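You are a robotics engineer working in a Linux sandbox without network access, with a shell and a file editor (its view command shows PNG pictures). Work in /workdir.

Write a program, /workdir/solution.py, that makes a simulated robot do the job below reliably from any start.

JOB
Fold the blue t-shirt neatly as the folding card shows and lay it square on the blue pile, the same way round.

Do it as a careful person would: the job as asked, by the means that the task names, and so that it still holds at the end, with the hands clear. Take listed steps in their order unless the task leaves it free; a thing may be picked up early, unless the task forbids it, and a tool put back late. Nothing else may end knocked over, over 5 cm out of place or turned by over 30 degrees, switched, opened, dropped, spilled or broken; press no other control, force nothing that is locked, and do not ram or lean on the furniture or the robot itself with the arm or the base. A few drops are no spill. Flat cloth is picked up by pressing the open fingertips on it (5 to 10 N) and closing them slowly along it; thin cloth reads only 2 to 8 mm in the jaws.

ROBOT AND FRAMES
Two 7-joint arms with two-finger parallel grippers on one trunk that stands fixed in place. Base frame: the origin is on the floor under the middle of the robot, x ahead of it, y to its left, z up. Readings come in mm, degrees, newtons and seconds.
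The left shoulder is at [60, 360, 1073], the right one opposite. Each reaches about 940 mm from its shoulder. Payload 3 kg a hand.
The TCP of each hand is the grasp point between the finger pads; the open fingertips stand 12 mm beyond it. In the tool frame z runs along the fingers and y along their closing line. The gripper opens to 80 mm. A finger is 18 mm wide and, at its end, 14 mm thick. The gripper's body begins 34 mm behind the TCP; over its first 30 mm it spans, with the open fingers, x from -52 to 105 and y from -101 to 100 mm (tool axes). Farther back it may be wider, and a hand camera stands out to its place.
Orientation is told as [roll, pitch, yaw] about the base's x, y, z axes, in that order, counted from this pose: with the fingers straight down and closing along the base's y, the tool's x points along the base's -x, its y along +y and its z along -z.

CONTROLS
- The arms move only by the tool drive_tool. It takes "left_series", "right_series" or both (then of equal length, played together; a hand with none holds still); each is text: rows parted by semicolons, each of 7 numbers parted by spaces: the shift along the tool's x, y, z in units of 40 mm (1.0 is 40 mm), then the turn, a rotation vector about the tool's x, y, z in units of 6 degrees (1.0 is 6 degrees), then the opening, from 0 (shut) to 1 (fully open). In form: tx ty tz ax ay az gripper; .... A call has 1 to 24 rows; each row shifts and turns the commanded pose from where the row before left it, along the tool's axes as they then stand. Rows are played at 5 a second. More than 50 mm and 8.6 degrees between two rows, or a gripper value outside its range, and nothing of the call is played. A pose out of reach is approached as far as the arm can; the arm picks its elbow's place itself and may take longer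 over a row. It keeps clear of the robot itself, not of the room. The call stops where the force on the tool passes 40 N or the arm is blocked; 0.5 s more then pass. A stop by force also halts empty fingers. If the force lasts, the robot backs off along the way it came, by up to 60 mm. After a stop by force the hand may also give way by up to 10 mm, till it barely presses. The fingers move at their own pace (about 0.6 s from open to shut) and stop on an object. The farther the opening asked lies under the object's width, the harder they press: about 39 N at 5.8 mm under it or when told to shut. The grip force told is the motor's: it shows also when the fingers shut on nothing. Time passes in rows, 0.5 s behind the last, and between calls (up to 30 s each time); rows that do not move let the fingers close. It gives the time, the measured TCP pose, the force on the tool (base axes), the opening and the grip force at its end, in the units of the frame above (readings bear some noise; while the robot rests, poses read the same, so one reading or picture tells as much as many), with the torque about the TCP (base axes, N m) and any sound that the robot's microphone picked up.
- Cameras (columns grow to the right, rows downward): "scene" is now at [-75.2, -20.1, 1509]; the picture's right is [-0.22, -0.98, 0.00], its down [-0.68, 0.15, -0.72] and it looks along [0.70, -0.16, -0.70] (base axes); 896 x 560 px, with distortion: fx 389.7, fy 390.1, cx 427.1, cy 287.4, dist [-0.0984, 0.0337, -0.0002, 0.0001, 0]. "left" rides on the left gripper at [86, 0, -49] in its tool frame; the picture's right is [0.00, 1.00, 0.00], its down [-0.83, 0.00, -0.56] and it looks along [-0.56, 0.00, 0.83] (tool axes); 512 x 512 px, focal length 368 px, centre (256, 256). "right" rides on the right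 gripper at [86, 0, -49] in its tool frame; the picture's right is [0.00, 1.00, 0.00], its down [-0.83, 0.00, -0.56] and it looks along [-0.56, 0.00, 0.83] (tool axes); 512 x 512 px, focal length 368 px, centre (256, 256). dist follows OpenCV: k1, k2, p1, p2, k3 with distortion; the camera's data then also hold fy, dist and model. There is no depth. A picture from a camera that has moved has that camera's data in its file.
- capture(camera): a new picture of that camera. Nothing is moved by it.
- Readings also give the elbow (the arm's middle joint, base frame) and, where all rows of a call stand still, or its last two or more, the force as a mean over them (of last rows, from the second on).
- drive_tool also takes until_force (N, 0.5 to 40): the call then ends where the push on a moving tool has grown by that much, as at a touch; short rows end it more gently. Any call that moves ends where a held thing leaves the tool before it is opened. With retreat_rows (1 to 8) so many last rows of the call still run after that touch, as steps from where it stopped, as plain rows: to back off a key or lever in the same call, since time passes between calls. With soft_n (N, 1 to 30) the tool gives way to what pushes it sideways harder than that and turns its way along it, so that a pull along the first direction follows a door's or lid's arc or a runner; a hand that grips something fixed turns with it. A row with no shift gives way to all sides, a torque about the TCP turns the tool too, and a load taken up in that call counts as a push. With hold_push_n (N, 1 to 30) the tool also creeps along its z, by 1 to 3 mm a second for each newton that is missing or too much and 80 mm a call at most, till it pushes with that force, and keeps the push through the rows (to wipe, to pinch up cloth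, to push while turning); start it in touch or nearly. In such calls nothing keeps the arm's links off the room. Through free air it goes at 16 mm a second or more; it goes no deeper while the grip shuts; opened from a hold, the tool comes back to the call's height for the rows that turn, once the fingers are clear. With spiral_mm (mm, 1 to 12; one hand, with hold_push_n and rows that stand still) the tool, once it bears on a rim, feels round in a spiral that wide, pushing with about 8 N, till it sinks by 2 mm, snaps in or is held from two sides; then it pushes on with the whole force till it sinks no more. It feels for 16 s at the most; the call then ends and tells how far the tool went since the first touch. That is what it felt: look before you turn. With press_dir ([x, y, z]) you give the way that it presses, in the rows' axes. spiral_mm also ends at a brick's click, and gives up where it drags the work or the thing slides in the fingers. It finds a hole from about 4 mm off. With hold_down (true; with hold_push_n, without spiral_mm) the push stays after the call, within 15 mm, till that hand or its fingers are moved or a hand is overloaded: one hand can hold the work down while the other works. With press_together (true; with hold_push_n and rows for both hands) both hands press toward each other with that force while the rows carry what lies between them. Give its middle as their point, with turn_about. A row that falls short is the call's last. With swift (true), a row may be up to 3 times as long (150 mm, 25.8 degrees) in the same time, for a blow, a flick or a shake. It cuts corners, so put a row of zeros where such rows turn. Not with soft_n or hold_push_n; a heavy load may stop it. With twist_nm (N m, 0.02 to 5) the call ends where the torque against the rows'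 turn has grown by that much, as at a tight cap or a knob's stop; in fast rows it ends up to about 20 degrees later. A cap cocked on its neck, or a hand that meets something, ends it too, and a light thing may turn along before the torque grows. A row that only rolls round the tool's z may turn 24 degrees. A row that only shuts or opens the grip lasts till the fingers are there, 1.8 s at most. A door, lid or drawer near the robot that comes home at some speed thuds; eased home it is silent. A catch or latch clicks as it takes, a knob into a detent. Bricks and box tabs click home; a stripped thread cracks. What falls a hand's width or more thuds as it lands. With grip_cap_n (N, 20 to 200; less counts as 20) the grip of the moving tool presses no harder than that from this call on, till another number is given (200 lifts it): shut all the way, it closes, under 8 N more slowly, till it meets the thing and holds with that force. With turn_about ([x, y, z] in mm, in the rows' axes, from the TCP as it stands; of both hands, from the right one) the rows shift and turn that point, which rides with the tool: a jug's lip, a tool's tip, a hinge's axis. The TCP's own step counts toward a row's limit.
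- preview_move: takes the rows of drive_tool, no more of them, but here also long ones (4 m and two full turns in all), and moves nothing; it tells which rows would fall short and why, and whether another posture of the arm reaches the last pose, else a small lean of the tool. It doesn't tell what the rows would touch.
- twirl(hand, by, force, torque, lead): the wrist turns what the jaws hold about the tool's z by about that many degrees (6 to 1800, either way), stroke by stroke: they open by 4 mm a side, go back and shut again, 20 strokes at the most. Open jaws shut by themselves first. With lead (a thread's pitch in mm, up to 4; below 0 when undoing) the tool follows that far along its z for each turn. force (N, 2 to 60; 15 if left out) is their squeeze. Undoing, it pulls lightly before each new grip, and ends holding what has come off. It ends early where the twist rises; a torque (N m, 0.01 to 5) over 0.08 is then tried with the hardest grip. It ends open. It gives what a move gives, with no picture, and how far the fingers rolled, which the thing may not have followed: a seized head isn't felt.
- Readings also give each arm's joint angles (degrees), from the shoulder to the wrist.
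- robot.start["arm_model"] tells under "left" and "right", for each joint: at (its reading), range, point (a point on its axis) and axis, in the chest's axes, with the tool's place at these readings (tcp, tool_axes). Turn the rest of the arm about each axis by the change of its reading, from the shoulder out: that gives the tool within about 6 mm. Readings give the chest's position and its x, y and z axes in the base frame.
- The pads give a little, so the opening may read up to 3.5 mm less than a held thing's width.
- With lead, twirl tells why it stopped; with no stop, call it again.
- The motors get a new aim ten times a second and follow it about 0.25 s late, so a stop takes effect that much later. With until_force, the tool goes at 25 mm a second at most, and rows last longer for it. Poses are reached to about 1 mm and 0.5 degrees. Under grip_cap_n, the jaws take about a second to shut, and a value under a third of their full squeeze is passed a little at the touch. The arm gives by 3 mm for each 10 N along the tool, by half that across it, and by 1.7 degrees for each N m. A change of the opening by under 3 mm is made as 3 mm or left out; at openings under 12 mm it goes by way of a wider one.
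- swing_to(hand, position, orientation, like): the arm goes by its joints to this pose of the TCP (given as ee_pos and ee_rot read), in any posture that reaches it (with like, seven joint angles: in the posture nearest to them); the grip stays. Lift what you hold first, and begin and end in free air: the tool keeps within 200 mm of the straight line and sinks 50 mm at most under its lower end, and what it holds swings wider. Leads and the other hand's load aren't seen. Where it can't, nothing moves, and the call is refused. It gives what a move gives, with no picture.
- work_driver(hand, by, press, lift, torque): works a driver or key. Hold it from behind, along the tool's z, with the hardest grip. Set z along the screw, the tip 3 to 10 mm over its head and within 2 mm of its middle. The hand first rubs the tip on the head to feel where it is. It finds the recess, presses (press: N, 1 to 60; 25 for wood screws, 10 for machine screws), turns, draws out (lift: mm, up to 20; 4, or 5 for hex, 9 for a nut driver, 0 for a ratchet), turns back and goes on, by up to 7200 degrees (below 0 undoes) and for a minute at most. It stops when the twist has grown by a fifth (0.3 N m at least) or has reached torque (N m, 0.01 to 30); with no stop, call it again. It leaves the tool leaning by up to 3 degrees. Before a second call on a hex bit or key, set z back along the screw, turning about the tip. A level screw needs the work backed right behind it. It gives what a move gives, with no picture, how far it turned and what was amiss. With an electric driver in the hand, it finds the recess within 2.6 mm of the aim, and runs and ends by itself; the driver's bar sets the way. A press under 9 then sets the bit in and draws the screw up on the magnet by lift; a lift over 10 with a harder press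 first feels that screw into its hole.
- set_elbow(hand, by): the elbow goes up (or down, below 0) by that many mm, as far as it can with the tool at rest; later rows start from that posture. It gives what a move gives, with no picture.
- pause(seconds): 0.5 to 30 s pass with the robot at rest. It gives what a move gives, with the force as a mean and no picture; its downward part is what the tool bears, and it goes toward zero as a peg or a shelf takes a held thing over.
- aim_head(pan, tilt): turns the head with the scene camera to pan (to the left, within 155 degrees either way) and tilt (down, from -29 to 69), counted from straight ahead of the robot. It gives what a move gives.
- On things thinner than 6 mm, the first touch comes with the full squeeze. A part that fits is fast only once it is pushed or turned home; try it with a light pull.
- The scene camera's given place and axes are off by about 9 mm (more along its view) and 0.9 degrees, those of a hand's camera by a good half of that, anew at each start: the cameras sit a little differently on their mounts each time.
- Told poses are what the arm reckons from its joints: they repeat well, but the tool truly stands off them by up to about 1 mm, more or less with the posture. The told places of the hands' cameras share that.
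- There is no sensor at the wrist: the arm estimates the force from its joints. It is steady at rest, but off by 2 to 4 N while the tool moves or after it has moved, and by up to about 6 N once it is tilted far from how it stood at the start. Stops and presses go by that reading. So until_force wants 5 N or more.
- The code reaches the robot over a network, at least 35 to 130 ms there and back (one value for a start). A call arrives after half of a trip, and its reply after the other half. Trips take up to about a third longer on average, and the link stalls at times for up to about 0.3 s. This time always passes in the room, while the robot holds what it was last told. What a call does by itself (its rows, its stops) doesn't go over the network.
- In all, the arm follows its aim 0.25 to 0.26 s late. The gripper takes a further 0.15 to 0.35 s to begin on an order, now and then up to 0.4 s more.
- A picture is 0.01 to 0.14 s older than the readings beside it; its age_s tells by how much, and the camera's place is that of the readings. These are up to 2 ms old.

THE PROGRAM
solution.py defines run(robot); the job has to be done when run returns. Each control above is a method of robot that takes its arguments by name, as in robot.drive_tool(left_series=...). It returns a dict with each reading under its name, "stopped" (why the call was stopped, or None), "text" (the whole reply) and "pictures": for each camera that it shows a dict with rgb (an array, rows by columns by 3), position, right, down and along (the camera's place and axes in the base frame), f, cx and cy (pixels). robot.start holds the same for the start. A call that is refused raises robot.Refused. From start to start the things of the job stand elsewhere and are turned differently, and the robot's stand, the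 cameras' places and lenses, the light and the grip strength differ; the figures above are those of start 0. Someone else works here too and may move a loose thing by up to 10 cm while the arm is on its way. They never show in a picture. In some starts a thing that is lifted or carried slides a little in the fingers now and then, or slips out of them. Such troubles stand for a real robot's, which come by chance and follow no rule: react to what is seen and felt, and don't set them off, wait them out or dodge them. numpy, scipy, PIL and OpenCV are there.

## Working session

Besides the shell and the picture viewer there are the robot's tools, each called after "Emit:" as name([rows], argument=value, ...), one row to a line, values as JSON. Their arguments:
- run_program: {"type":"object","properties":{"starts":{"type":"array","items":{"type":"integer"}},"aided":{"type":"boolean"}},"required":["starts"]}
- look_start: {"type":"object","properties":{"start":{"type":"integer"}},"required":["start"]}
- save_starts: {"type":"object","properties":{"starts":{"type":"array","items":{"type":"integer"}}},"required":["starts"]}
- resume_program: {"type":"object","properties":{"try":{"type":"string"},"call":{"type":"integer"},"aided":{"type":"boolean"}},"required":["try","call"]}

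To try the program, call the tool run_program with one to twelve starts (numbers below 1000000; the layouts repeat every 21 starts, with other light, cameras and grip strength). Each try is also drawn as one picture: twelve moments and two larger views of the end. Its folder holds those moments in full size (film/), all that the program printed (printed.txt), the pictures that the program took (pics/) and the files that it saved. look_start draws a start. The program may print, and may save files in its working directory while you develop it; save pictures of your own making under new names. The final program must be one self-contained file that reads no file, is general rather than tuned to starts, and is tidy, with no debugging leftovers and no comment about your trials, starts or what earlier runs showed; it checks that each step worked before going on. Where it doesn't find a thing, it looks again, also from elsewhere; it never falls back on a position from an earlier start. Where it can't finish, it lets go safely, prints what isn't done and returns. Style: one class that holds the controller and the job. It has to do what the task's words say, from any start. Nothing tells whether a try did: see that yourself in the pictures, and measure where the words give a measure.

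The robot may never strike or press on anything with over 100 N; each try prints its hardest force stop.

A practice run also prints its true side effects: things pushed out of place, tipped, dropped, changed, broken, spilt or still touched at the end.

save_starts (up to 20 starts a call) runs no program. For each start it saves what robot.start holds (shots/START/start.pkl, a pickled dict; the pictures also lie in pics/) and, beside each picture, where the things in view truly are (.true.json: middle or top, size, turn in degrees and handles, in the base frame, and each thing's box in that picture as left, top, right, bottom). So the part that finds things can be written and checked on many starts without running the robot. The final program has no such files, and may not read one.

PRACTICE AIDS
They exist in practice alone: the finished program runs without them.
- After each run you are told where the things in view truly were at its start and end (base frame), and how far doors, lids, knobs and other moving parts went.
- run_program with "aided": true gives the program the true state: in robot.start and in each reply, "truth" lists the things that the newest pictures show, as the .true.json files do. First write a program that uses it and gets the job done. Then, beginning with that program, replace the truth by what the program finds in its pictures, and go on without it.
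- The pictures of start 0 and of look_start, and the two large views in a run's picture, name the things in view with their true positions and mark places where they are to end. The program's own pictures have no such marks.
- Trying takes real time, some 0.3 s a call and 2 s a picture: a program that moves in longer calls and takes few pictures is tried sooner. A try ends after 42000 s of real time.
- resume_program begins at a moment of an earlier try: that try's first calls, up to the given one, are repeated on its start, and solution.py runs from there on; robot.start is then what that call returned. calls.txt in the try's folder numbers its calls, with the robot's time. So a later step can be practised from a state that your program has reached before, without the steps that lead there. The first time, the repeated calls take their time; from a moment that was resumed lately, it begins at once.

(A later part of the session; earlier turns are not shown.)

```bash
cd /workdir; sed -n 660,890p dev/sol.py
```

```text
    def fold_far_side(self):
        """Lift the shirt by its folded side and lay its body down over the other side."""
        self.take_folded_side()
        left, right = (self.aim[h][0] for h in HANDS)
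        span, middle = np.linalg.norm(left - right), (left[1] + right[1]) / 2
        goal = 312 - span / 2

        def both(x, height, lean, y, stretch, sag=0.0, lag=0.0):
            return {h: self.pose(h, self.at((x, y + SIDE[h] * (span + stretch) / 2), height) - np.array([lag, 0, sag]) * (h == "left"),
                                 -90 * SIDE[h], lean, 0, spare=10) for h in HANDS}

        taut = self.p.get("stretch", 38)
        way = [(left[0] + 10, 70, 0, middle, 5), (left[0] + 110, 240, 15, middle, 15),
               (800, 440, 40, (middle + goal) / 2, 25), (870, 530, 55, goal, taut)]
        self.follow([both(*point) for point in way], step=70)
        self.note("peeled")
        back, top, sag, out = (self.p.get(k, v) for k, v in (("back", 55), ("top", 257), ("sag", 10), ("out", 255)))
        way = [(885, 520, 55, 0), (self.edge + 96, 380, 30, sag)] + [(self.edge - back, top, 10, sag)] * 2
        self.follow([both(x, height, lean, goal, taut, low) for x, height, lean, low in way], step=45, turn=12)
        self.note("dragged back")
        way = [(0, top - 8, taut, sag), (0.3, 225, taut, sag), (0.57, 165, taut, 0), (0.81, 92, taut, 0), (0.94, 45, 24, 0)] + [(1, 26, 12, 0)] * 2
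        self.follow([both(self.edge + s * out, height, 0, goal, *rest, s * self.p.get("lag", 10)) for s, height, *rest in way], step=52, turn=12)
        self.note("laid")
        self.let_go(0, 30)

    def take_across(self, middle, turn, width, inset, thickness, roll=0.0):
        """Pinch all layers at two spots on a line that runs away from the robot.

        The near hand pinches first and then leans back, to make room for the far arm.
        """
        opening = self.p.get("open", 0.8)
        half = width / 2 - inset
        offsets = {"left": half - np.clip(2 * half - 152, 0, self.p.get("extra", 8)), "right": -half}
        far, near = (middle + offsets[h] * self.heading(turn)[:2] for h in HANDS)
        lean = np.degrees(np.arcsin(np.clip((near[0] - 470) / 287, 0.38, 0.62)))

        def grip(hand, xy, height, lean=0):
            return self.level_grip(hand, xy, height, turn - 180 * (hand == "left"), turn, lean, roll)

        def take(hand, pose):
            for least in (6.6, 5.4, 3.4):
                if self.pinch({hand: pose}, opening, least, self.p.get("force", 8), self.p.get("rows", 4), 49):
                    return
            raise self.Failed("the layers of the shirt could not be picked up together")

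        first = grip("right", near, thickness, lean - self.p.get("near_twist", 10))
        self.found = far, near, turn, width, lean
        self.move(left=(self.at(far + (-70, 260), 260), self.attitude(-110), opening),
                  right=[(first[0] + (0, -120, 220), None, opening), (first[0] + 90 * UP, first[1])])
        take("right", first)
        held = {"left": grip("left", far, thickness), "right": grip("right", near, thickness + 6, lean)}
        self.move(step=80, right=held["right"], left=[(held["left"][0] + (-15, 130, 150), held["left"][1]), (held["left"][0] + 70 * UP,)])
        take("left", held["left"])
        back = Rotation.from_euler("zx", (-turn, -roll), degrees=True).as_matrix()
        self.grasp = {h: (np.array([offsets[h], 0, 0]), back @ held[h][1]) for h in HANDS}

    def fold_pose(self, middle, turn, tips, taut):
        """Both hands on a fold whose middle is given, turned about the vertical and each tipped about the fold.

        Aloft the far hand turns inward, which keeps the hanging side from splaying.
        """
        spin = Rotation.from_euler("z", turn, degrees=True).as_matrix()
        poses = {}
        for h, tip in zip(HANDS, tips):
            offset, axes = self.grasp[h]
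            twist = self.p.get("twist", 10) * taut * (h == "left")
            axes = spin @ Rotation.from_euler("yx", (twist, -tip), degrees=True).as_matrix() @ axes
            lip = middle + spin @ offset
            axes = self.within_reach(h, lip - FINGERTIP * axes[:, 2], axes, spare=8)
            poses[h] = lip - FINGERTIP * axes[:, 2], axes
        return poses

    def part_hands(self):
        self.move(step=80, left=(self.aim["left"][0] + (-20, 160, 90),), right=(self.aim["right"][0] + (0, -160, 90),))
        self.move(left=((500, 450, 1100), self.attitude(-80)), right=(self.aim["right"][0] + (60, -120, 60), self.attitude(45)))
        self.relax("right")

    def fold_hem(self):
        """Lift the shirt across its middle, so that the hem comes to the collar, and lay it face down."""
        outline = self.view_shirt(10, (230, -150), (235, 620), (340, 740))
        near, far = self.profile(outline, 180), self.profile(outline, 0)
        y = outline[:, 1].min() + self.p.get("length", 368)
        turn = -np.degrees(np.arctan(self.line((near + far)[16:84] / 2)[1]))
        here = abs(near[:, 1] - y) < 60
        edges = np.median(near[here, 0]), np.median(far[here, 0])
        x = np.mean(edges)
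        self.take_across(np.array([x, y]), turn, np.ptp(edges), self.p.get("inset", 42), 4)

        def both(x, y, height, turn, aloft):
            tip = aloft * np.interp(y, (100, 330), (14, 27))
            return self.fold_pose(self.at((x, y), height), turn, (tip, -tip), aloft)

        near = max(self.edge + 124, 660)
        skew, pace, far = (self.p.get(k, v) for k, v in (("skew", 14), ("pace", 72), ("far", 380)))
        way = ((x, y, 55, turn, 0.4), (x, y, 190, turn, 1), (x, y + 30, 290, 0, 1), (near, far - 4 * pace, 395, 0, 1))
        self.follow([both(*point) for point in way], step=50)
        self.note("lifted")
        way = [(far - k * pace, 398, skew * (1 - k / 4), 1) for k in (3, 2, 1, 0)] + [(far + 1, 368, skew, 1), (far - 14, 326, skew, 1)]
        way += [(332 - 210 * t, 284 - 189 * t, skew * (1 - t), 1 - 0.1 * t) for t in np.linspace(0, 1, 6)]
        way += [(85, 65, 0, 0.55), (58, 40, 0, 0.25), (40, 25, 0, 0), (40, 25, 0, 0)]
        self.follow([both(near, *point) for point in way], step=140)
        self.note("laid")
        self.let_go(-90, 30)

    def fetch_pile(self):
        """Press on the pile's top and slide it to where both hands reach over it.

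        Its near half must stay borne by the table, so it is turned toward the left arm instead of drawn closer.
        """
        self.part_hands()
        if self.middle(self.find_pile())[0] > self.pile[0][0]:
            raise self.Failed("the pile's collar does not point away from the robot")
        self.home = self.pile
        goal, turn, press = np.array([self.edge + 110, self.p.get("pile_y", -245)]), self.p.get("pile_turn", 20), 14
        for _ in range(4):
            start, top = self.pile[0], self.pile_face + FINGERTIP - self.table
            self.move(right=[(self.at(start, top + 70), self.attitude(45), 1.0), (self.at(start, top + 20),)])
            self.move(right=(self.at(start, top - 25),), step=3, turn=8, until_force=6)
            self.pile_top = self.measured("right")[0][2] - FINGERTIP
            for share in (0.55, 1):
                self.play({"right": [(*self.aim["right"], 1.0)] * 2}, hold_push_n=share * press)
            way = [(self.aim["right"][0] + (*(1.02 * t * (goal - start)), 0), self.attitude(45 + t * (turn - self.pile[1])))
                   for t in (0.005, 0.02, 0.045, 0.08, 0.125, 1)]
            self.move(right=way, step=26, turn=8, hold_push_n=press)
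            self.note("dragged")
            self.pile = self.aim["right"][0][:2], *self.pile[1:]
            self.move(step=45, right=(self.aim["right"][0] + 90 * UP,))
            self.find_pile()
            self.found = self.home, self.pile
            out, left = self.pile[0] - goal
            if -12 < out < 20 and abs(left) < 22 and abs(self.pile[1] - turn) < 7:
                return
        raise self.Failed("the pile could not be brought within reach")

    def take_packet(self):
        """Pinch the folded shirt at the fold that lies opposite its collar."""
        outline = self.view_shirt(14, (290, 0), (235, 300), (360, 420))
        end = outline[abs(outline[:, 1] - outline[:, 1].min() - 55) < 25, 0]
        middle = (end.min() + end.max()) / 2
        sides = np.median(end[end < middle]), np.median(end[end > middle])
        x = np.mean(sides)
        fold = outline[(abs(outline[:, 0] - x) < 100) & (outline[:, 1] < outline[:, 1].min() + 80)]
        y, slope = self.line((fold - (x, 0))[:, ::-1])
        turn = np.degrees(np.arctan(slope))
        spot = np.array([x, y + 40 * self.p.get("open", 0.8) - self.p.get("margin", 18)])
        self.take_across(spot, turn, np.ptp(sides), self.p.get("inset2", 46), 7, self.p.get("roll", 6))
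        return spot, turn

    def lay_on_pile(self):
        """Lift the folded shirt, swing it round and lay it face up on the pile, collar first."""
        spot, turn = self.take_packet()
        way = ((0, 60, 0.4), (30, 190, 1), (50, 300, 1), (50, 380, 1))
        self.follow([self.fold_pose(self.at(spot + (0, s), height), turn, (14 * t, -14 * t), t) for s, height, t in way], step=45)
        self.note("lifted")
        aside = self.p.get("aside", 7) + max(self.pile[3] - self.home[3], 0) / 2
        centre = np.array([*self.pile[0], self.pile_top]) + aside * self.heading(self.pile[1] + 90)
        along, across = self.heading(self.pile[1]), self.pile[1] + self.p.get("across", 87)
        start, over = self.at(spot + (0, 50), 380), centre + 90 * along + 390 * UP
        way = ((0, 0.2, 0.25, -10), (0.1, 0.7, 0.5, -5), (0.3, 1, 0.75, 0), (0.6, 1, 1, 5), (1, 1, 1, 10))
        self.follow([self.fold_pose(start + (over - start) * (t, t, z), turn + (across - turn) * swung, (14 + 18 * t, tip), 1)
                     for t, z, swung, tip in way], step=45, turn=12)
        self.note("carried")
        end, last = self.p.get("end", -142), self.p.get("last", 12)
        way = [(s, 380 + (212 - s) / 8, 28 + s / 16, 10 + s / 16) for s in (130, 170, 212)] + [(204, 355, 40, 20)]
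        way += [(184 + (end + 50 - 184) * t, 320 - 250 * t, 40 - (40 - last) * t, 15 + (last - 15) * t * t) for t in np.linspace(0, 1, 7)]
        way += [(end + 18, 38, last, last)] + [(end, 24, last, last)] * 2
        self.follow([self.fold_pose(centre + s * along + z * UP, across, tips, min(1, z / 200)) for s, z, *tips in way], step=140)
        self.note("laid")
        self.let_go(across + 90, 30)
        self.check_stack()

    def check_stack(self):
        """The shirt must lie on the pile and reach no farther beyond it than the card allows."""
        pile, bare = self.pile, self.pile_face
        self.clear_pile()
        frame = np.array([self.heading(pile[1] + side)[:2] for side in (0, 90)])
        beyond = np.abs((self.find_pile() - pile[0]) @ frame.T).max(0) - np.array(pile[2:]) / 2
        self.found = beyond, self.pile_face - bare
        if self.pile_face < bare + 10 or beyond.max() > 28:
            raise self.Failed("the shirt does not lie within the pile's edges")
        self.pile = pile

    def clear_pile(self):
        self.move(left=((500, 450, 1100), self.attitude(-80)), right=(self.at(self.pile[0] - (30, 100), 300), self.attitude(90)))
        self.relax("right")

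    def push_pile(self, face, depth, goal, turn):
        """Push the pile ahead of the open fingertips, which bear low on a face, along a curve to a place and turn."""
        lean = self.p.get("push_lean", 14)
        start, distance = self.pile[0], np.linalg.norm(goal - self.pile[0])
        curve = CubicHermiteSpline((0, 1), (start, goal), [distance * self.heading(a + face)[:2] for a in (self.pile[1], turn)])

        def behind(t, gap=0.0, height=0.0):
            azimuth = self.azimuth(curve(t, 1))
            axes = self.attitude(azimuth - 2 * face, lean, azimuth)
            tips = self.at(curve(t), height + 1.5 + 9 * np.sin(np.radians(lean))) - (depth / 2 + 9 + gap) * self.heading(azimuth)
            return tips - FINGERTIP * axes[:, 2], axes, 1.0

        self.move(right=[behind(0, 32, height) for height in (150, 40, 12, 12)])
        self.move(right=[behind(0, 26), behind(0, 12)], step=15)
        self.note("beside")
        way = [behind(t) for t in (0, *np.linspace(8 / distance, 1, 2 + int(distance / 28)))]
        try:
            self.move(right=way, step=30)
        except self.Failed:
            pass
        self.note("pushed")
        now = self.measured("right")[0]
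        t = np.clip(np.linalg.norm(now - way[0][0]) / np.linalg.norm(way[-1][0] - way[0][0]), 0, 1)
        self.pile = curve(t), *self.pile[1:]
        self.move(right=[behind(t, 30, 4), behind(t, 45, 150)], step=60)

    def return_pile(self):
        """Steer the pile back to where it was found, and make up what is missing by straight pushes."""
        self.clear_pile()
        centre, turn, length, width = self.home
        for _ in range(5):
            ahead, aside = (self.heading(self.pile[1] + face)[:2] for face in (0, -90))
            out, right = np.array([ahead, aside]) @ (centre - self.pile[0])
            if right > 250:
                self.push_pile(-90, width, centre, turn)
            elif right > 20:
                self.push_pile(-90, width, self.pile[0] + right * aside, self.pile[1])
            elif out > 20:
                self.push_pile(0, length, self.pile[0] + out * ahead, self.pile[1])
            else:
                break
            self.find_pile()
        if np.linalg.norm(centre - self.pile[0]) > 40:
            raise self.Failed("the pile is not back in its place")
```

```bash
cd /workdir; cat dev/hook.py; echo ------; cat dev/r18.py; echo ------; cat dev/r20.py; echo -----; cat dev/ed.py; echo ----; cat dev/fake.py; echo ----; cat dev/ev.py
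```

```text
import os, time, pickle, traceback
RUN = os.getcwd()
START = int(RUN.split('start')[-1].split('_')[0]) if 'start' in RUN else 0
class Spy:
    def __init__(s, robot): s.r = robot; s.start = robot.start; s.Refused = robot.Refused; s.n = 0; s.truth = robot.start.get('truth')
    def __getattr__(s, name):
        def f(**kw):
            out = getattr(s.r, name)(**kw); s.n += 1
            if out.get('truth'): s.truth = out['truth']
            if out.get('stopped') and 'until_force' not in kw: open('log.txt', 'a').write('   STOP call %d %s %s\n' % (s.n, name, str(out['stopped'])[:150]))
            if name != 'capture': open('texts.txt', 'a').write('#%d %s %s\n%s\n' % (s.n, name, {k: str(v)[:60] for k, v in kw.items()}, out.get('text', '')[:900]))
            return out
        return f
class Dev(ShirtFolder):
    shots = ('hanging', 'spread', 'peeled', 'dragged back', 'lifted', 'carried', 'laid')
    def log(s, text): open('log.txt', 'a').write(text+'\n')
    def note(s, tag):
        if tag in s.shots: s.tag = tag; s.look('scene')
        if tag in ('carried', 'touched down', 'laid') and s.p.get('watch'): s.tag = tag; s.look('left')
        if tag == 'pinched':
            for h in HANDS:
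                if s.opening[h] == 0 and (h == 'left' or s.stage in ('takeside', 'foldfarside') or s.opening['left'] > 0): s.tag = tag; s.look(h)
        l = s.state; t = [t for t in (s.robot.truth or []) if t.get('name') == 'blue t-shirt']
        i = lambda v: str(np.round(v).astype(int).tolist()).replace(' ', '')
        x = '%d %s t%.1f L%s w%.1f R%s w%.1f' % (s.robot.n, tag, l['time'], i(l['left_ee_pos']), l['left_grip_width'], i(l['right_ee_pos']), l['right_grip_width'])
        if s.p.get('joints'): x += ' J%s%s' % (i(l['left_joint angles']), i(l['right_joint angles']))
        if tag in ('hanging', 'peeled', 'stretched', 'lifted'): x += ' F%s%s' % (i(l['left_force']), i(l['right_force']))
        if tag in ('over', 'pressed', 'pinched', 'firmed'): x += ' F%.0f,%.0f' % (l['left_force'][2], l['right_force'][2])
        elif t: x += ' own%s neck%s o%.2f top%d' % (i(t[0]['own_corners']), i(t[0]['neck']), t[0]['lies_open'], t[0]['top_z']) + (' box'+i(t[0]['corners']) if tag.startswith('==') else '')
        if tag in ('dragged', 'pushed', 'beside', '== fetch_pile', '== return_pile', '== final', '== find_pile', '== lay_on_pile'):
            x += ' F%s ' % i(l['right_force']) + ' '.join('%s%s/%s' % (t['name'][:12], i(t.get('centre', t.get('top', t.get('middle', 0)))), t.get('yaw')) for t in (s.robot.truth or []) if t.get('name') != 'blue t-shirt')
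        s.log(x+' @'+time.strftime('%H:%M'))
        s.save()
    def save(s):
        pickle.dump({k: v for k, v in s.__dict__.items() if k not in ('robot', 'state', 'pictures', 'overview')}, open('state%03d.pkl' % s.robot.n, 'wb'))
    def send(s, rows, **o):
        super().send(rows, **o)
        if not o and (s.miss(rows, -1) > 12 or s.state['stopped']):
            s.log('   SHORT call %d %s %s' % (s.robot.n, {h: (np.round(r[-1][0]).tolist(), np.round(s.measured(h)[0]).tolist()) for h, r in rows.items()}, str(s.state['stopped'])+' | '.join(l for l in s.state['text'].split('\n') if 'row' in l or 'short' in l)[:300]))
    def look(s, camera):
        p = super().look(camera); os.makedirs('v', exist_ok=True)
        name = 'v/%03d_%s_%s' % (s.robot.n, getattr(s, 'tag', 'x').replace(' ', ''), camera); s.tag = getattr(s, 'stage', 'x')
        cv2.imwrite(name+'.jpg', p['rgb'][..., ::-1], [cv2.IMWRITE_JPEG_QUALITY, 96])
        pickle.dump({k: (np.packbits(v) if k == 'free' else v) for k, v in p.items() if k != 'rgb'}, open(name+'.cam', 'wb'))
        return p
    def stages(s, *names):
        try:
            for n in names:
                s.tag = s.stage = n.replace('_', ''); s.found = None; getattr(s, n)(); s.note('== '+n)
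                if s.found is not None: s.log('   found '+repr(s.found).replace('array', '').replace('np.float64', '').replace('\n', ''))
        except Exception:
            s.log(traceback.format_exc())
        if 'find_pile' in names:
            s.log('pile %s top %s edge %s table %s mount %s' % tuple(getattr(s, k, None) for k in ('pile', 'pile_top', 'edge', 'table', 'mount')))
    def attempt(s, step, undone):
        n = step.__name__; s.tag = s.stage = n.replace('_', ''); s.found = None
        def logged():
            try: step()
            except Exception: s.log(traceback.format_exc()); raise
        ok = super().attempt(logged, undone); s.note('== '+n+('' if ok else ' FAILED'))
        if s.found is not None: s.log('   found '+repr(s.found).replace('array', '').replace('np.float64', '').replace('\n', ''))
        return ok
    def check_stack(s):
        s.log('   found '+repr(s.found).replace('array', '').replace('np.float64', '').replace('\n', '')); s.tag = s.stage = 'checkstack'; super().check_stack()
    def view_shirt(s, height, spots, least, most):
        o = super().view_shirt(height, spots, least, most)
        if s.p.get('stereo') and height > 6:
            keep = dict(s.aim); axes = s.attitude(0, -8)
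            for dy in (0, 60):
                ys = (spots[0] - 70, spots[1] - 30) if height == 10 else (140, -250)
                s.move(**{h: [(s.at((s.edge + 60, y + dy), 420) - axes @ CAMERA_IN_TOOL, axes, 1.0), ()] for h, y in zip(HANDS, ys)})
                for h in HANDS[:2 if height == 10 else 1]: s.tag = 'stereo%d' % height; s.look(h)
            s.move(**{h: keep[h] for h in HANDS})
        return o
    def final(s):
        axes = s.attitude(90, 20, 90); eye = s.at(s.pile[0] + (-20, 330), 190); axes = s.attitude(-90, 32, -90)
        s.move(right=[((560, -450, 1100), s.attitude(0)), (eye - axes @ CAMERA_IN_TOOL + 80*UP, axes, 1.0), (eye - axes @ CAMERA_IN_TOOL,), ()]); s.look('right')
    def watch(s):
        s.p['watch'] = dict(left=[((620, 400, 1080), s.attitude(-45, 20, -60)), ((720, 120, 1020), s.attitude(-90, 45, -90))])
    def restore(s, run, n):
        s.__dict__.update(pickle.load(open('/workdir/runs/%s/state%03d.pkl' % (run, n), 'rb'))); s.robot.n = n
np.set_printoptions(precision=1, suppress=True, legacy='1.25')
------
def run(robot):
    s = Dev(Spy(robot)); k=START%12; s.p['joints']=1; s.shots=()
    s.p.update(pace=[68,76][k%2],skew=[13,18][k//2%2],top=[265,257,249][k//4])
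    s.log(str(s.p))
    s.work(); s.stages('final')
    s.log('edge %s table %s'%(s.edge,s.table))
------
class T(Dev):
    def pat(s):
        along,left=s.heading(s.pile[1]),s.heading(s.pile[1]+90); c=np.array([*s.pile[0],s.pile_top]); yaw=s.pile[1]+90
        s.move(right=(s.aim['right'][0]+120*UP,)); s.move(right=(c-100*along+200*UP,s.attitude(yaw),1.0)); s.relax('right')
        for a,l in ((-130,110),(-60,112),(20,116),(-130,-112),(-60,-114),(10,-118),(-130,0)):
            p,axes=s.pose('right',c+a*along+l*left+26*UP,yaw)
            s.move(right=[(p+50*UP,axes),(p+8*UP,),(p,),(p,),(p+50*UP,)],step=100); s.note('patted')
        s.find_pile()
def run(robot):
    s = T(Spy(robot)); k=START%12; s.p['joints']=1; s.shots=()
    tw=[10,15][k//3%2]; s.p.update(extra=[0,8,16][k%3],twist=tw,near_twist=tw)
    s.log(str(s.p))
    s.work(); s.stages('final','pat')
    s.log('edge %s table %s'%(s.edge,s.table))
-----
import re
s=open('/workdir/dev/sol.py').read()
def rep(a,b,n=1):
    global s
    assert s.count(a)>=1,a
    s=s.replace(a,b) if n==0 else s.replace(a,b,n)
def swap(name,new):
    global s
    m=re.search(r'    def %s\(.*?(?=\n    def |\n    @static|\n    # ---|\Z)'%name,s,re.S); assert m,name
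    s=s[:m.start()]+new.strip('\n')+'\n'+s[m.end():]
def done(): open('/workdir/dev/sol.py','w').write(s)
----
"""a robot that only follows its rows, to catch slips of the pen"""
import sys; sys.path.insert(0,'/workdir'); sys.path.insert(0,'/workdir/dev')
import numpy as np, pickle, os
from scipy.spatial.transform import Rotation as R
import solution as S
class Fake:
    class Refused(Exception): pass
    def __init__(s): s.start=pickle.load(open('/workdir/shots/0/start.pkl','rb')); s.st={k:v for k,v in s.start.items()}; s.rows=0; s.t=0
    def drive_tool(s,**k):
        D=np.diag([-1.,1,-1]); s.st['stopped']='touch' if 'until_force' in k else None
        assert not (k.get('swift') and 'hold_push_n' in k)
        for h in S.HANDS:
            if h+'_series' not in k: continue
            p=np.array(s.st[h+'_ee_pos'],float); A=R.from_euler('xyz',s.st[h+'_ee_rot'],degrees=True).as_matrix()@D
            rows=[np.array(r.split(),float) for r in k[h+'_series'].split(';')]; assert len(rows)<=24
            for r in rows:
                m=3 if k.get('swift') else 1
                assert np.linalg.norm(r[:3])*40<=50*m and np.linalg.norm(r[3:6])*6<=8.6*m,(r,k)
                p=p+A@r[:3]*40; A=A@R.from_rotvec(r[3:6]*6,degrees=True).as_matrix()
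                o=S.ShirtFolder.overreach(h,p,A)
                if o>9: print('   overreach',h,p.round(),round(o))
            if 'until_force' in k: p[2]+=27 if h=='left' else 25
            s.st[h+'_ee_pos']=p; s.st[h+'_ee_rot']=R.from_matrix(A@D).as_euler('xyz',degrees=True); s.st[h+'_grip_width']=max(80*r[6],6)
        s.st['time']+=len(rows)*.2+.5
        return dict(s.st)
    def swing_to(s,**k): return dict(s.st)
def poly(P):
    P=np.array(P,float); return np.concatenate([np.linspace(a,b,int(np.linalg.norm(b-a))) for a,b in zip(P,np.roll(P,-1,0))])
if __name__=='__main__':
  os.makedirs('/tmp/f',exist_ok=True); os.chdir('/tmp/f')
  for edge in (560,510):
    s=S.ShirtFolder(Fake()); s.edge=edge; s.pile=(np.array([770.,-680]),5.,353,282); s.pile_face=775
    s.note=lambda t:print(t,'%.1f'%s.state['time'],*[np.round(s.measured(h)[0]).astype(int) for h in S.HANDS]) if t not in('over','pressed') else 0
    s.find_side=lambda:(np.array([853.,81]),np.array([645.,-200]),10.)
    n=edge+27; V=[poly([(590,305),(950,305),(975,-120),(955,-275),(800,-355),(590,-330)]),poly([(n,342),(n+276,342),(n+276,-345),(n,-345)]),poly([(n,345),(n+276,345),(n+276,0),(n,0)])]
    s.view_shirt=lambda *a:V.pop(0); s.find_tip=lambda h,xy,*a:xy; s.find_pile=lambda:(setattr(s,'pile',(s.pile[0],20. if s.pile[0][1]>-400 else 3.,353,282)),setattr(s,'pile_face',s.pile_face+11*hasattr(s,'pile_top')),poly([(-130,-100),(100,-100),(100,100),(-130,100)])+s.pile[0])[2]; s.park()
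    for n_ in 'take_side spread fold_near_side fold_far_side fold_hem fetch_pile lay_on_pile return_pile'.split(): getattr(s,n_)(); print('==',n_)
----
"""top views and height maps in the pile's frame: ev.py batch [cols]"""
import os,sys,glob,pickle,cv2,re,numpy as np
exec(open('dev/sol.py').read())
def load(f):
    p=pickle.load(open(f[:-4]+'.cam','rb')); p['rgb']=cv2.imread(f)[...,::-1]; p['free']=np.unpackbits(p['free']).reshape(p['rgb'].shape[:2]); return p
s=ShirtFolder.__new__(ShirtFolder); tiles=[]; hts=[]
for d in sorted(glob.glob('runs/%s_start*'%sys.argv[1]),key=lambda d:int(d.split('start')[1])):
    fs=sorted(glob.glob(d+'/v/*_%s_right.jpg'%os.environ.get('TAG','returnpile'))); L=open(d+'/log.txt').read().split('\n')
    l=[l for l in L if '== return_pile' in l or '== final' in l]
    if len(fs)<2 or not l: print(d,'unfinished'); continue
    l=l[0]
    pc=[np.array(eval(m)) for m in re.findall(r'folded blue (\[.*?\])',l)]; yaw=[float(m) for m in re.findall(r'folded blue \[.*?\]/(\S+)',l)]
    k=int(np.argmax([p[2] for p in pc])); pc=pc[k]; yaw=yaw[k]+90
    P=[load(fs[-1]),load(fs[-2])]; A=np.array([s.heading(yaw),s.heading(yaw+90),UP]); flat=s.grid((0,0,0),(225,180))@A+(pc[0],pc[1],0)
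    zs=np.arange(765,835,1.5); cost=[]
    for z in zs:
        v=[]
        for p in P:
            g=cv2.remap(np.log(p['rgb'].sum(2,dtype=np.float32)+30),s.project(p,flat+z*UP),None,cv2.INTER_LINEAR); g=cv2.GaussianBlur(g,(0,0),.9); g-=cv2.GaussianBlur(g,(0,0),4); v.append(g/np.sqrt(cv2.GaussianBlur(g*g,(0,0),5)+1e-6))
        cost.append(cv2.GaussianBlur(v[0]*v[1],(0,0),7))
    cost=np.array(cost); H=zs[cost.argmax(0)]-779; q=cost.max(0)
    px=s.project(P[0],flat+792*UP); im=cv2.remap(np.ascontiguousarray(P[0]['rgb'][...,::-1]),px,None,cv2.INTER_LINEAR); im=cv2.convertScaleAbs(im,alpha=190/np.percentile(im[100:350,80:280,0],60))
    o=(s.outlines(P[:1],np.array([pc[0],pc[1],792.]),(250,220),least=50000)[0]-pc[:2])@A[:2,:2].T
    m=np.zeros(H.shape,np.uint8); cv2.fillPoly(m,[(o[:,::-1]+(180,225)).astype(np.int32)],1)
    ok=(cv2.erode(m,np.ones((15,15)))>0)&(q>.3)
    col=cv2.applyColorMap(np.clip(H*255/45,0,255).astype(np.uint8),cv2.COLORMAP_JET)*ok[...,None]
    for t in (im,col): cv2.rectangle(t,(180-143,225-186),(180+143,225+186),(0,255,255),1)
    top=int(re.search(r'top(\d+)',l).group(1))-779; med=np.median(H[ok]); neck=(np.array(eval(re.search(r'neck(\S+)',l).group(1)))-pc)@A.T
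    side=lambda sg:np.array([(sg*o[abs(o[:,0]-x)<3,1]).max() for x in range(-160,110,10)]); le,ri=side(1),side(-1)
    ne=np.array([o[abs(o[:,1]-y)<3,0].min() for y in range(-110,111,10)])
    par=' '.join(re.findall(r": ([-\d.]+)[,}]",L[0][L[0].find('),')+1:]))
    print('%-4s %-22s med %2.0f p99 %2.0f top %2d up %2.0f | near %4.0f/%4.0f neck %3.0f,%3.0f | left %3.0f/%3.0f right %3.0f/%3.0f'%(d.split('start')[1],par,med,np.percentile(H[ok],99),top,top-med,np.median(ne),ne.min(),*neck[:2],np.median(le),le.max(),np.median(ri),ri.max()))
    for t,out in ((im,tiles),(col,hts)):
        t=np.ascontiguousarray(t[::-1,::-1]).astype(np.uint8); cv2.putText(t,d.split('start')[1]+' ('+par+') up %.0f'%(top-med),(5,20),0,.55,(0,0,255) if out is tiles else (255,255,255),2); out.append(t)
for out,f,sc in ((tiles,'a',.9),(hts,'b',.6)):
    while len(out)%6: out.append(out[0]*0)
    cv2.imwrite('pics/%s.jpg'%f,cv2.resize(np.vstack([np.hstack(out[i:i+6]) for i in range(0,len(out),6)]),None,fx=sc,fy=sc,interpolation=cv2.INTER_AREA))
```

```bash
cd /workdir; ls runs | tail -14; ls runs/036_start72 | head -30; cat shots/0/pics/*scene*.true.json | head -c 3000; echo; tail -c 2500 runs/036_start72/printed.txt; grep -l patted runs/036*/log.txt
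```

```text
035_start70
035_start71
036_start72
036_start73
036_start74
036_start75
036_start76
036_start77
036_start78
036_start79
036_start80
036_start81
036_start82
036_start83
calls.txt
film
film.png
log.txt
pics
printed.txt
solution.py
state023.pkl
state029.pkl
state030.pkl
state033.pkl
state034.pkl
state035.pkl
state036.pkl
state038.pkl
state039.pkl
state042.pkl
state043.pkl
state044.pkl
state047.pkl
state048.pkl
state049.pkl
state050.pkl
state051.pkl
state052.pkl
state053.pkl
state057.pkl
state059.pkl
state060.pkl
state062.pkl
{"time_s": 0.0, "things": [{"name": "blue t-shirt", "centre": [755.0, -169.0, 755.0], "corners": [[801.0, -419.0, 760.0], [802.0, 121.0, 744.0], [608.0, 72.0, 756.0], [726.0, -424.0, 751.0]], "top_z": 796.0, "own_corners": [[814.0, 105.0, 755.0], [786.0, 92.0, 742.0], [859.0, -56.0, 771.0], [624.0, -208.0, 751.0]], "lies_open": 0.32, "neck": [786.0, -319.0, 747.0], "box": [309, 245, 497, 328]}]}
runs/036_start72/log.txt
runs/036_start80/log.txt
runs/036_start81/log.txt
```

```bash
cd /workdir; for r in 72 80 81; do echo $r; grep -E "patted|== pat|== final|== return" runs/036_start$r/log.txt | cut -c1-260; done; grep -A14 -E "^#[0-9]+ drive" runs/036_start72/texts.txt | grep -E "right_force|^#" | tail -24
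```

```text
72
133 == return_pile t216.6 L[499,452,1100] w23.8 R[735,-705,1137] w80.0 J[-6,-18,-6,134,-2,64,-90][-16,35,-9,63,-16,74,-110] own[[849,-677,784],[877,-787,786],[828,-746,787],[844,-714,788]] neck[915,-756,781] o0.30 top815 box[[909,-880,784],[885,-580,777],[570,
135 == final t219.9 L[499,453,1100] w23.8 R[729,-507,934] w80.0 J[-6,-18,-6,134,-2,64,-90][4,32,-12,97,-33,53,105] own[[849,-677,784],[877,-787,786],[828,-746,787],[844,-714,788]] neck[915,-756,781] o0.30 top815 box[[909,-880,784],[885,-580,777],[570,-616,810]
139 patted t229.2 L[499,453,1100] w23.8 R[618,-628,855] w80.0 J[-6,-18,-6,134,-2,64,-90][-87,70,76,106,-74,72,-76] own[[849,-677,784],[877,-787,786],[828,-746,787],[844,-714,788]] neck[914,-756,781] o0.30 top815 @16:25
140 patted t230.8 L[499,452,1100] w23.8 R[688,-626,855] w80.0 J[-6,-18,-6,134,-2,64,-90][-75,73,74,91,-73,74,-79] own[[849,-677,784],[877,-787,786],[828,-746,787],[844,-714,789]] neck[914,-756,781] o0.30 top816 @16:26
141 patted t232.7 L[499,453,1100] w23.8 R[768,-621,857] w80.0 J[-6,-18,-6,134,-2,64,-90][-58,77,70,67,-70,78,-85] own[[850,-677,783],[877,-787,786],[828,-746,787],[845,-714,788]] neck[914,-756,781] o0.30 top816 @16:27
142 patted t234.7 L[499,453,1100] w23.8 R[618,-849,854] w80.0 J[-6,-18,-6,134,-2,64,-90][-82,77,72,72,-71,77,-104] own[[850,-677,783],[877,-787,786],[828,-746,787],[845,-714,788]] neck[914,-756,781] o0.30 top813 @16:27
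143 patted t236.6 L[499,453,1100] w23.8 R[688,-852,856] w80.0 J[-6,-18,-6,134,-2,64,-90][-66,82,71,49,-72,78,-109] own[[850,-677,783],[877,-787,786],[828,-746,787],[845,-714,788]] neck[914,-756,781] o0.30 top813 @16:27
144 patted t238.4 L[499,453,1100] w23.8 R[758,-855,855] w80.0 J[-6,-18,-6,134,-2,64,-90][-64,83,65,52,-78,53,-102] own[[850,-678,783],[877,-787,786],[828,-746,787],[845,-715,788]] neck[915,-757,781] o0.30 top813 @16:28
145 patted t240.4 L[499,452,1100] w23.8 R[619,-738,855] w80.0 J[-6,-18,-6,134,-2,64,-90][-86,68,69,93,-68,70,-90] own[[850,-678,783],[877,-787,786],[828,-746,787],[845,-715,788]] neck[915,-757,781] o0.30 top813 @16:28
149 == pat t243.4 L[500,453,1100] w23.8 R[733,-697,1138] w80.0 J[-6,-18,-6,134,-2,64,-90][-58,51,70,61,-69,92,-93] own[[850,-678,783],[877,-787,786],[828,-746,787],[845,-715,788]] neck[915,-757,781] o0.30 top813 box[[909,-881,784],[888,-580,774],[570,-612,796]
80
125 == return_pile t191.8 L[499,451,1100] w24.4 R[781,-639,1136] w79.8 J[-19,-19,7,134,2,64,-94][-18,43,5,48,-25,84,-103] own[[902,-634,784],[912,-770,785],[867,-741,785],[864,-683,795]] neck[966,-719,781] o0.30 top820 box[[965,-561,780],[652,-518,819],[599,-7
127 == final t195.2 L[499,451,1100] w24.4 R[777,-446,935] w79.8 J[-19,-19,7,134,2,64,-94][1,40,-1,83,-36,62,108] own[[902,-634,784],[912,-770,785],[867,-741,785],[864,-683,795]] neck[966,-719,781] o0.30 top820 box[[965,-561,780],[652,-518,819],[599,-776,803],[
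131 patted t203.4 L[499,451,1100] w24.4 R[690,-545,856] w79.8 J[-19,-19,7,134,2,64,-94][-71,66,70,98,-67,68,-61] own[[902,-634,784],[912,-770,785],[867,-741,785],[864,-683,795]] neck[966,-719,781] o0.31 top816 @16:17
132 patted t205.0 L[499,451,1100] w24.4 R[760,-557,854] w79.8 J[-19,-19,7,134,2,64,-94][-57,71,66,77,-64,73,-67] own[[902,-634,784],[912,-770,785],[867,-741,785],[865,-683,795]] neck[966,-719,781] o0.30 top816 @16:18
133 patted t206.7 L[499,451,1100] w24.4 R[838,-568,857] w79.8 J[-19,-19,6,134,2,64,-94][-43,78,63,53,-66,71,-74] own[[902,-634,784],[912,-770,785],[867,-741,785],[865,-683,795]] neck[966,-719,781] o0.31 top816 @16:18
134 patted t208.7 L[500,450,1101] w24.4 R[649,-762,855] w79.8 J[-19,-19,7,134,2,64,-93][-78,69,66,82,-64,71,-84] own[[902,-634,784],[912,-770,785],[867,-741,785],[864,-683,795]] neck[966,-719,781] o0.31 top814 @16:19
135 patted t210.4 L[499,451,1100] w24.4 R[716,-778,856] w79.8 J[-19,-19,6,134,2,64,-94][-62,77,64,56,-64,77,-91] own[[902,-634,784],[912,-770,785],[867,-741,785],[865,-683,795]] neck[966,-719,781] o0.31 top814 @16:19
136 patted t212.2 L[499,451,1100] w24.4 R[784,-796,857] w79.8 J[-19,-19,6,134,2,64,-94][-59,80,63,52,-72,58,-88] own[[902,-634,784],[912,-771,785],[867,-741,785],[864,-684,795]] neck[966,-720,781] o0.31 top814 @16:20
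137 patted t214.1 L[499,450,1100] w24.4 R[669,-653,856] w79.8 J[-19,-19,6,134,2,64,-94][-76,65,67,93,-64,68,-72] own[[902,-634,784],[912,-771,785],[867,-741,785],[864,-684,795]] neck[966,-720,781] o0.31 top814 @16:20
141 == pat t217.0 L[499,451,1100] w24.4 R[782,-637,1137] w79.8 J[-19,-19,6,134,2,64,-94][-41,56,64,46,-71,97,-94] own[[902,-634,784],[912,-771,785],[867,-741,785],[864,-684,795]] neck[966,-720,781] o0.31 top814 box[[966,-561,780],[649,-514,804],[605,-788,796],
81
129 == return_pile t199.9 L[498,451,1100] w24.4 R[735,-688,1137] w80.0 J[-12,-18,0,134,0,65,-92][-27,33,10,65,-27,76,-104] own[[882,-637,789],[895,-807,786],[850,-751,784],[799,-721,800]] neck[910,-744,781] o0.28 top821 box[[891,-590,797],[585,-584,806],[575,-
131 == final t203.4 L[498,451,1101] w24.4 R[728,-497,936] w80.0 J[-12,-18,0,134,0,65,-92][-11,32,7,97,-43,57,111] own[[882,-637,789],[895,-807,786],[850,-751,784],[799,-721,800]] neck[910,-744,781] o0.28 top821 box[[891,-590,797],[585,-584,806],[575,-842,801],
135 patted t212.4 L[498,451,1101] w24.4 R[620,-615,854] w80.0 J[-12,-18,0,134,0,65,-92][-86,67,74,107,-72,69,-75] own[[882,-637,789],[895,-807,786],[850,-751,784],[799,-721,800]] neck[910,-743,781] o0.28 top820 @16:20
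136 patted t214.0 L[499,451,1101] w24.4 R[690,-616,854] w80.0 J[-12,-18,0,134,0,65,-92][-74,71,72,92,-70,72,-77] own[[882,-637,789],[895,-807,786],[850,-751,784],[799,-721,800]] neck[910,-743,781] o0.28 top820 @16:20
137 patted t215.7 L[498,451,1100] w24.4 R[770,-612,855] w80.0 J[-12,-18,0,134,0,65,-92][-57,76,69,68,-69,77,-83] own[[882,-636,789],[895,-807,786],[850,-751,784],[800,-721,800]] neck[910,-743,781] o0.28 top820 @16:21
138 patted t217.7 L[499,450,1101] w24.4 R[615,-837,855] w80.0 J[-12,-18,0,134,0,65,-92][-82,73,69,76,-68,75,-102] own[[882,-636,789],[895,-807,786],[850,-751,784],[799,-721,800]] neck[910,-744,781] o0.28 top820 @16:21
139 patted t219.8 L[498,450,1100] w24.4 R[688,-841,854] w80.0 J[-12,-18,0,134,0,65,-92][-64,79,66,50,-66,78,-108] own[[882,-636,789],[895,-807,786],[850,-751,784],[800,-721,800]] neck[910,-744,781] o0.28 top818 @16:21
140 patted t221.6 L[498,451,1100] w24.4 R[755,-847,856] w80.0 J[-12,-18,0,134,0,65,-92][-63,82,65,52,-76,56,-101] own[[882,-637,789],[895,-807,786],[850,-751,784],[799,-721,800]] neck[910,-744,781] o0.28 top817 @16:22
141 patted t223.5 L[499,450,1100] w24.4 R[618,-726,853] w80.0 J[-12,-18,0,134,0,65,-92][-86,69,71,95,-69,70,-88] own[[882,-637,789],[895,-807,786],[850,-751,784],[799,-721,800]] neck[910,-744,781] o0.28 top817 @16:22
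145 == pat t227.1 L[498,450,1101] w24.4 R[732,-687,1139] w80.0 J[-12,-19,0,134,0,65,-92][-58,51,71,63,-70,93,-92] own[[882,-637,789],[895,-807,786],[850,-751,784],[799,-721,800]] neck[910,-744,781] o0.28 top817 box[[892,-589,793],[585,-578,806],[579,-847,798],
#134 drive_tool {'swift': 'True', 'right_series': '-1.2305 0.8935 -0.3259 -0.5666 -0.6275 2.9577 1.0000; -0.942'}
right_force: [1.0, -0.2, -0.9]
#136 drive_tool {'swift': 'True', 'right_series': '-0.7985 -0.0085 -1.2969 -0.0167 0.0167 -0.0000 1.0000; -0.79'}
right_force: [1.6, 1.6, -0.5]
#137 drive_tool {'swift': 'True', 'right_series': '-0.4138 -0.2225 0.5359 -0.9325 -0.0193 -3.2050 1.0000; -0.32'}
right_force: [0.2, 2.3, -2.5]
#139 drive_tool {'swift': 'True', 'right_series': '-1.3574 0.3951 1.5600 -0.0250 0.0334 0.0082 1.0000; -1.3625 '}
right_force: [-1.3, 0.5, -2.1]
#140 drive_tool {'swift': 'True', 'right_series': '-0.0601 -1.7613 -0.0158 0.0167 -0.0333 -0.0000 1.0000; -0.00'}
right_force: [0.5, 2.1, -1.0]
#141 drive_tool {'swift': 'True', 'right_series': '-0.1167 -2.0115 -0.0260 0.0167 -0.0000 0.0167 1.0000; -0.000'}
right_force: [1.5, 1.0, 0.4]
#142 drive_tool {'swift': 'True', 'right_series': '1.9152 1.2421 0.0300 0.0000 -0.0000 0.0167 1.0000; 1.9000 1.'}
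right_force: [0.4, 1.1, -2.0]
#143 drive_tool {'swift': 'True', 'right_series': '0.0494 -1.7564 -0.0318 0.3775 0.2744 -0.0162 1.0000; -0.0339'}
right_force: [0.3, 2.1, 0.8]
#144 drive_tool {'swift': 'True', 'right_series': '0.0837 -1.7442 0.0902 2.8803 2.0128 -0.0056 1.0000; -0.2471 '}
right_force: [0.4, 2.7, 1.6]
#145 drive_tool {'swift': 'True', 'right_series': '-1.3424 1.5903 -0.9246 -1.6422 -1.1185 0.0080 1.0000; -1.446'}
right_force: [0.6, 2.0, -1.4]
#146 drive_tool {'swift': 'True', 'right_series': '-0.3480 -0.3692 -2.3652 -0.0145 1.1889 -0.0343 1.0000; -0.04'}
right_force: [-0.2, 1.5, -1.1]
#148 drive_tool {'swift': 'True', 'right_series': '0.0245 -1.7412 0.0320 0.0146 0.0166 0.0464 1.0000; 0.0000 0.'}
right_force: [-0.3, -0.3, 0.5]
```

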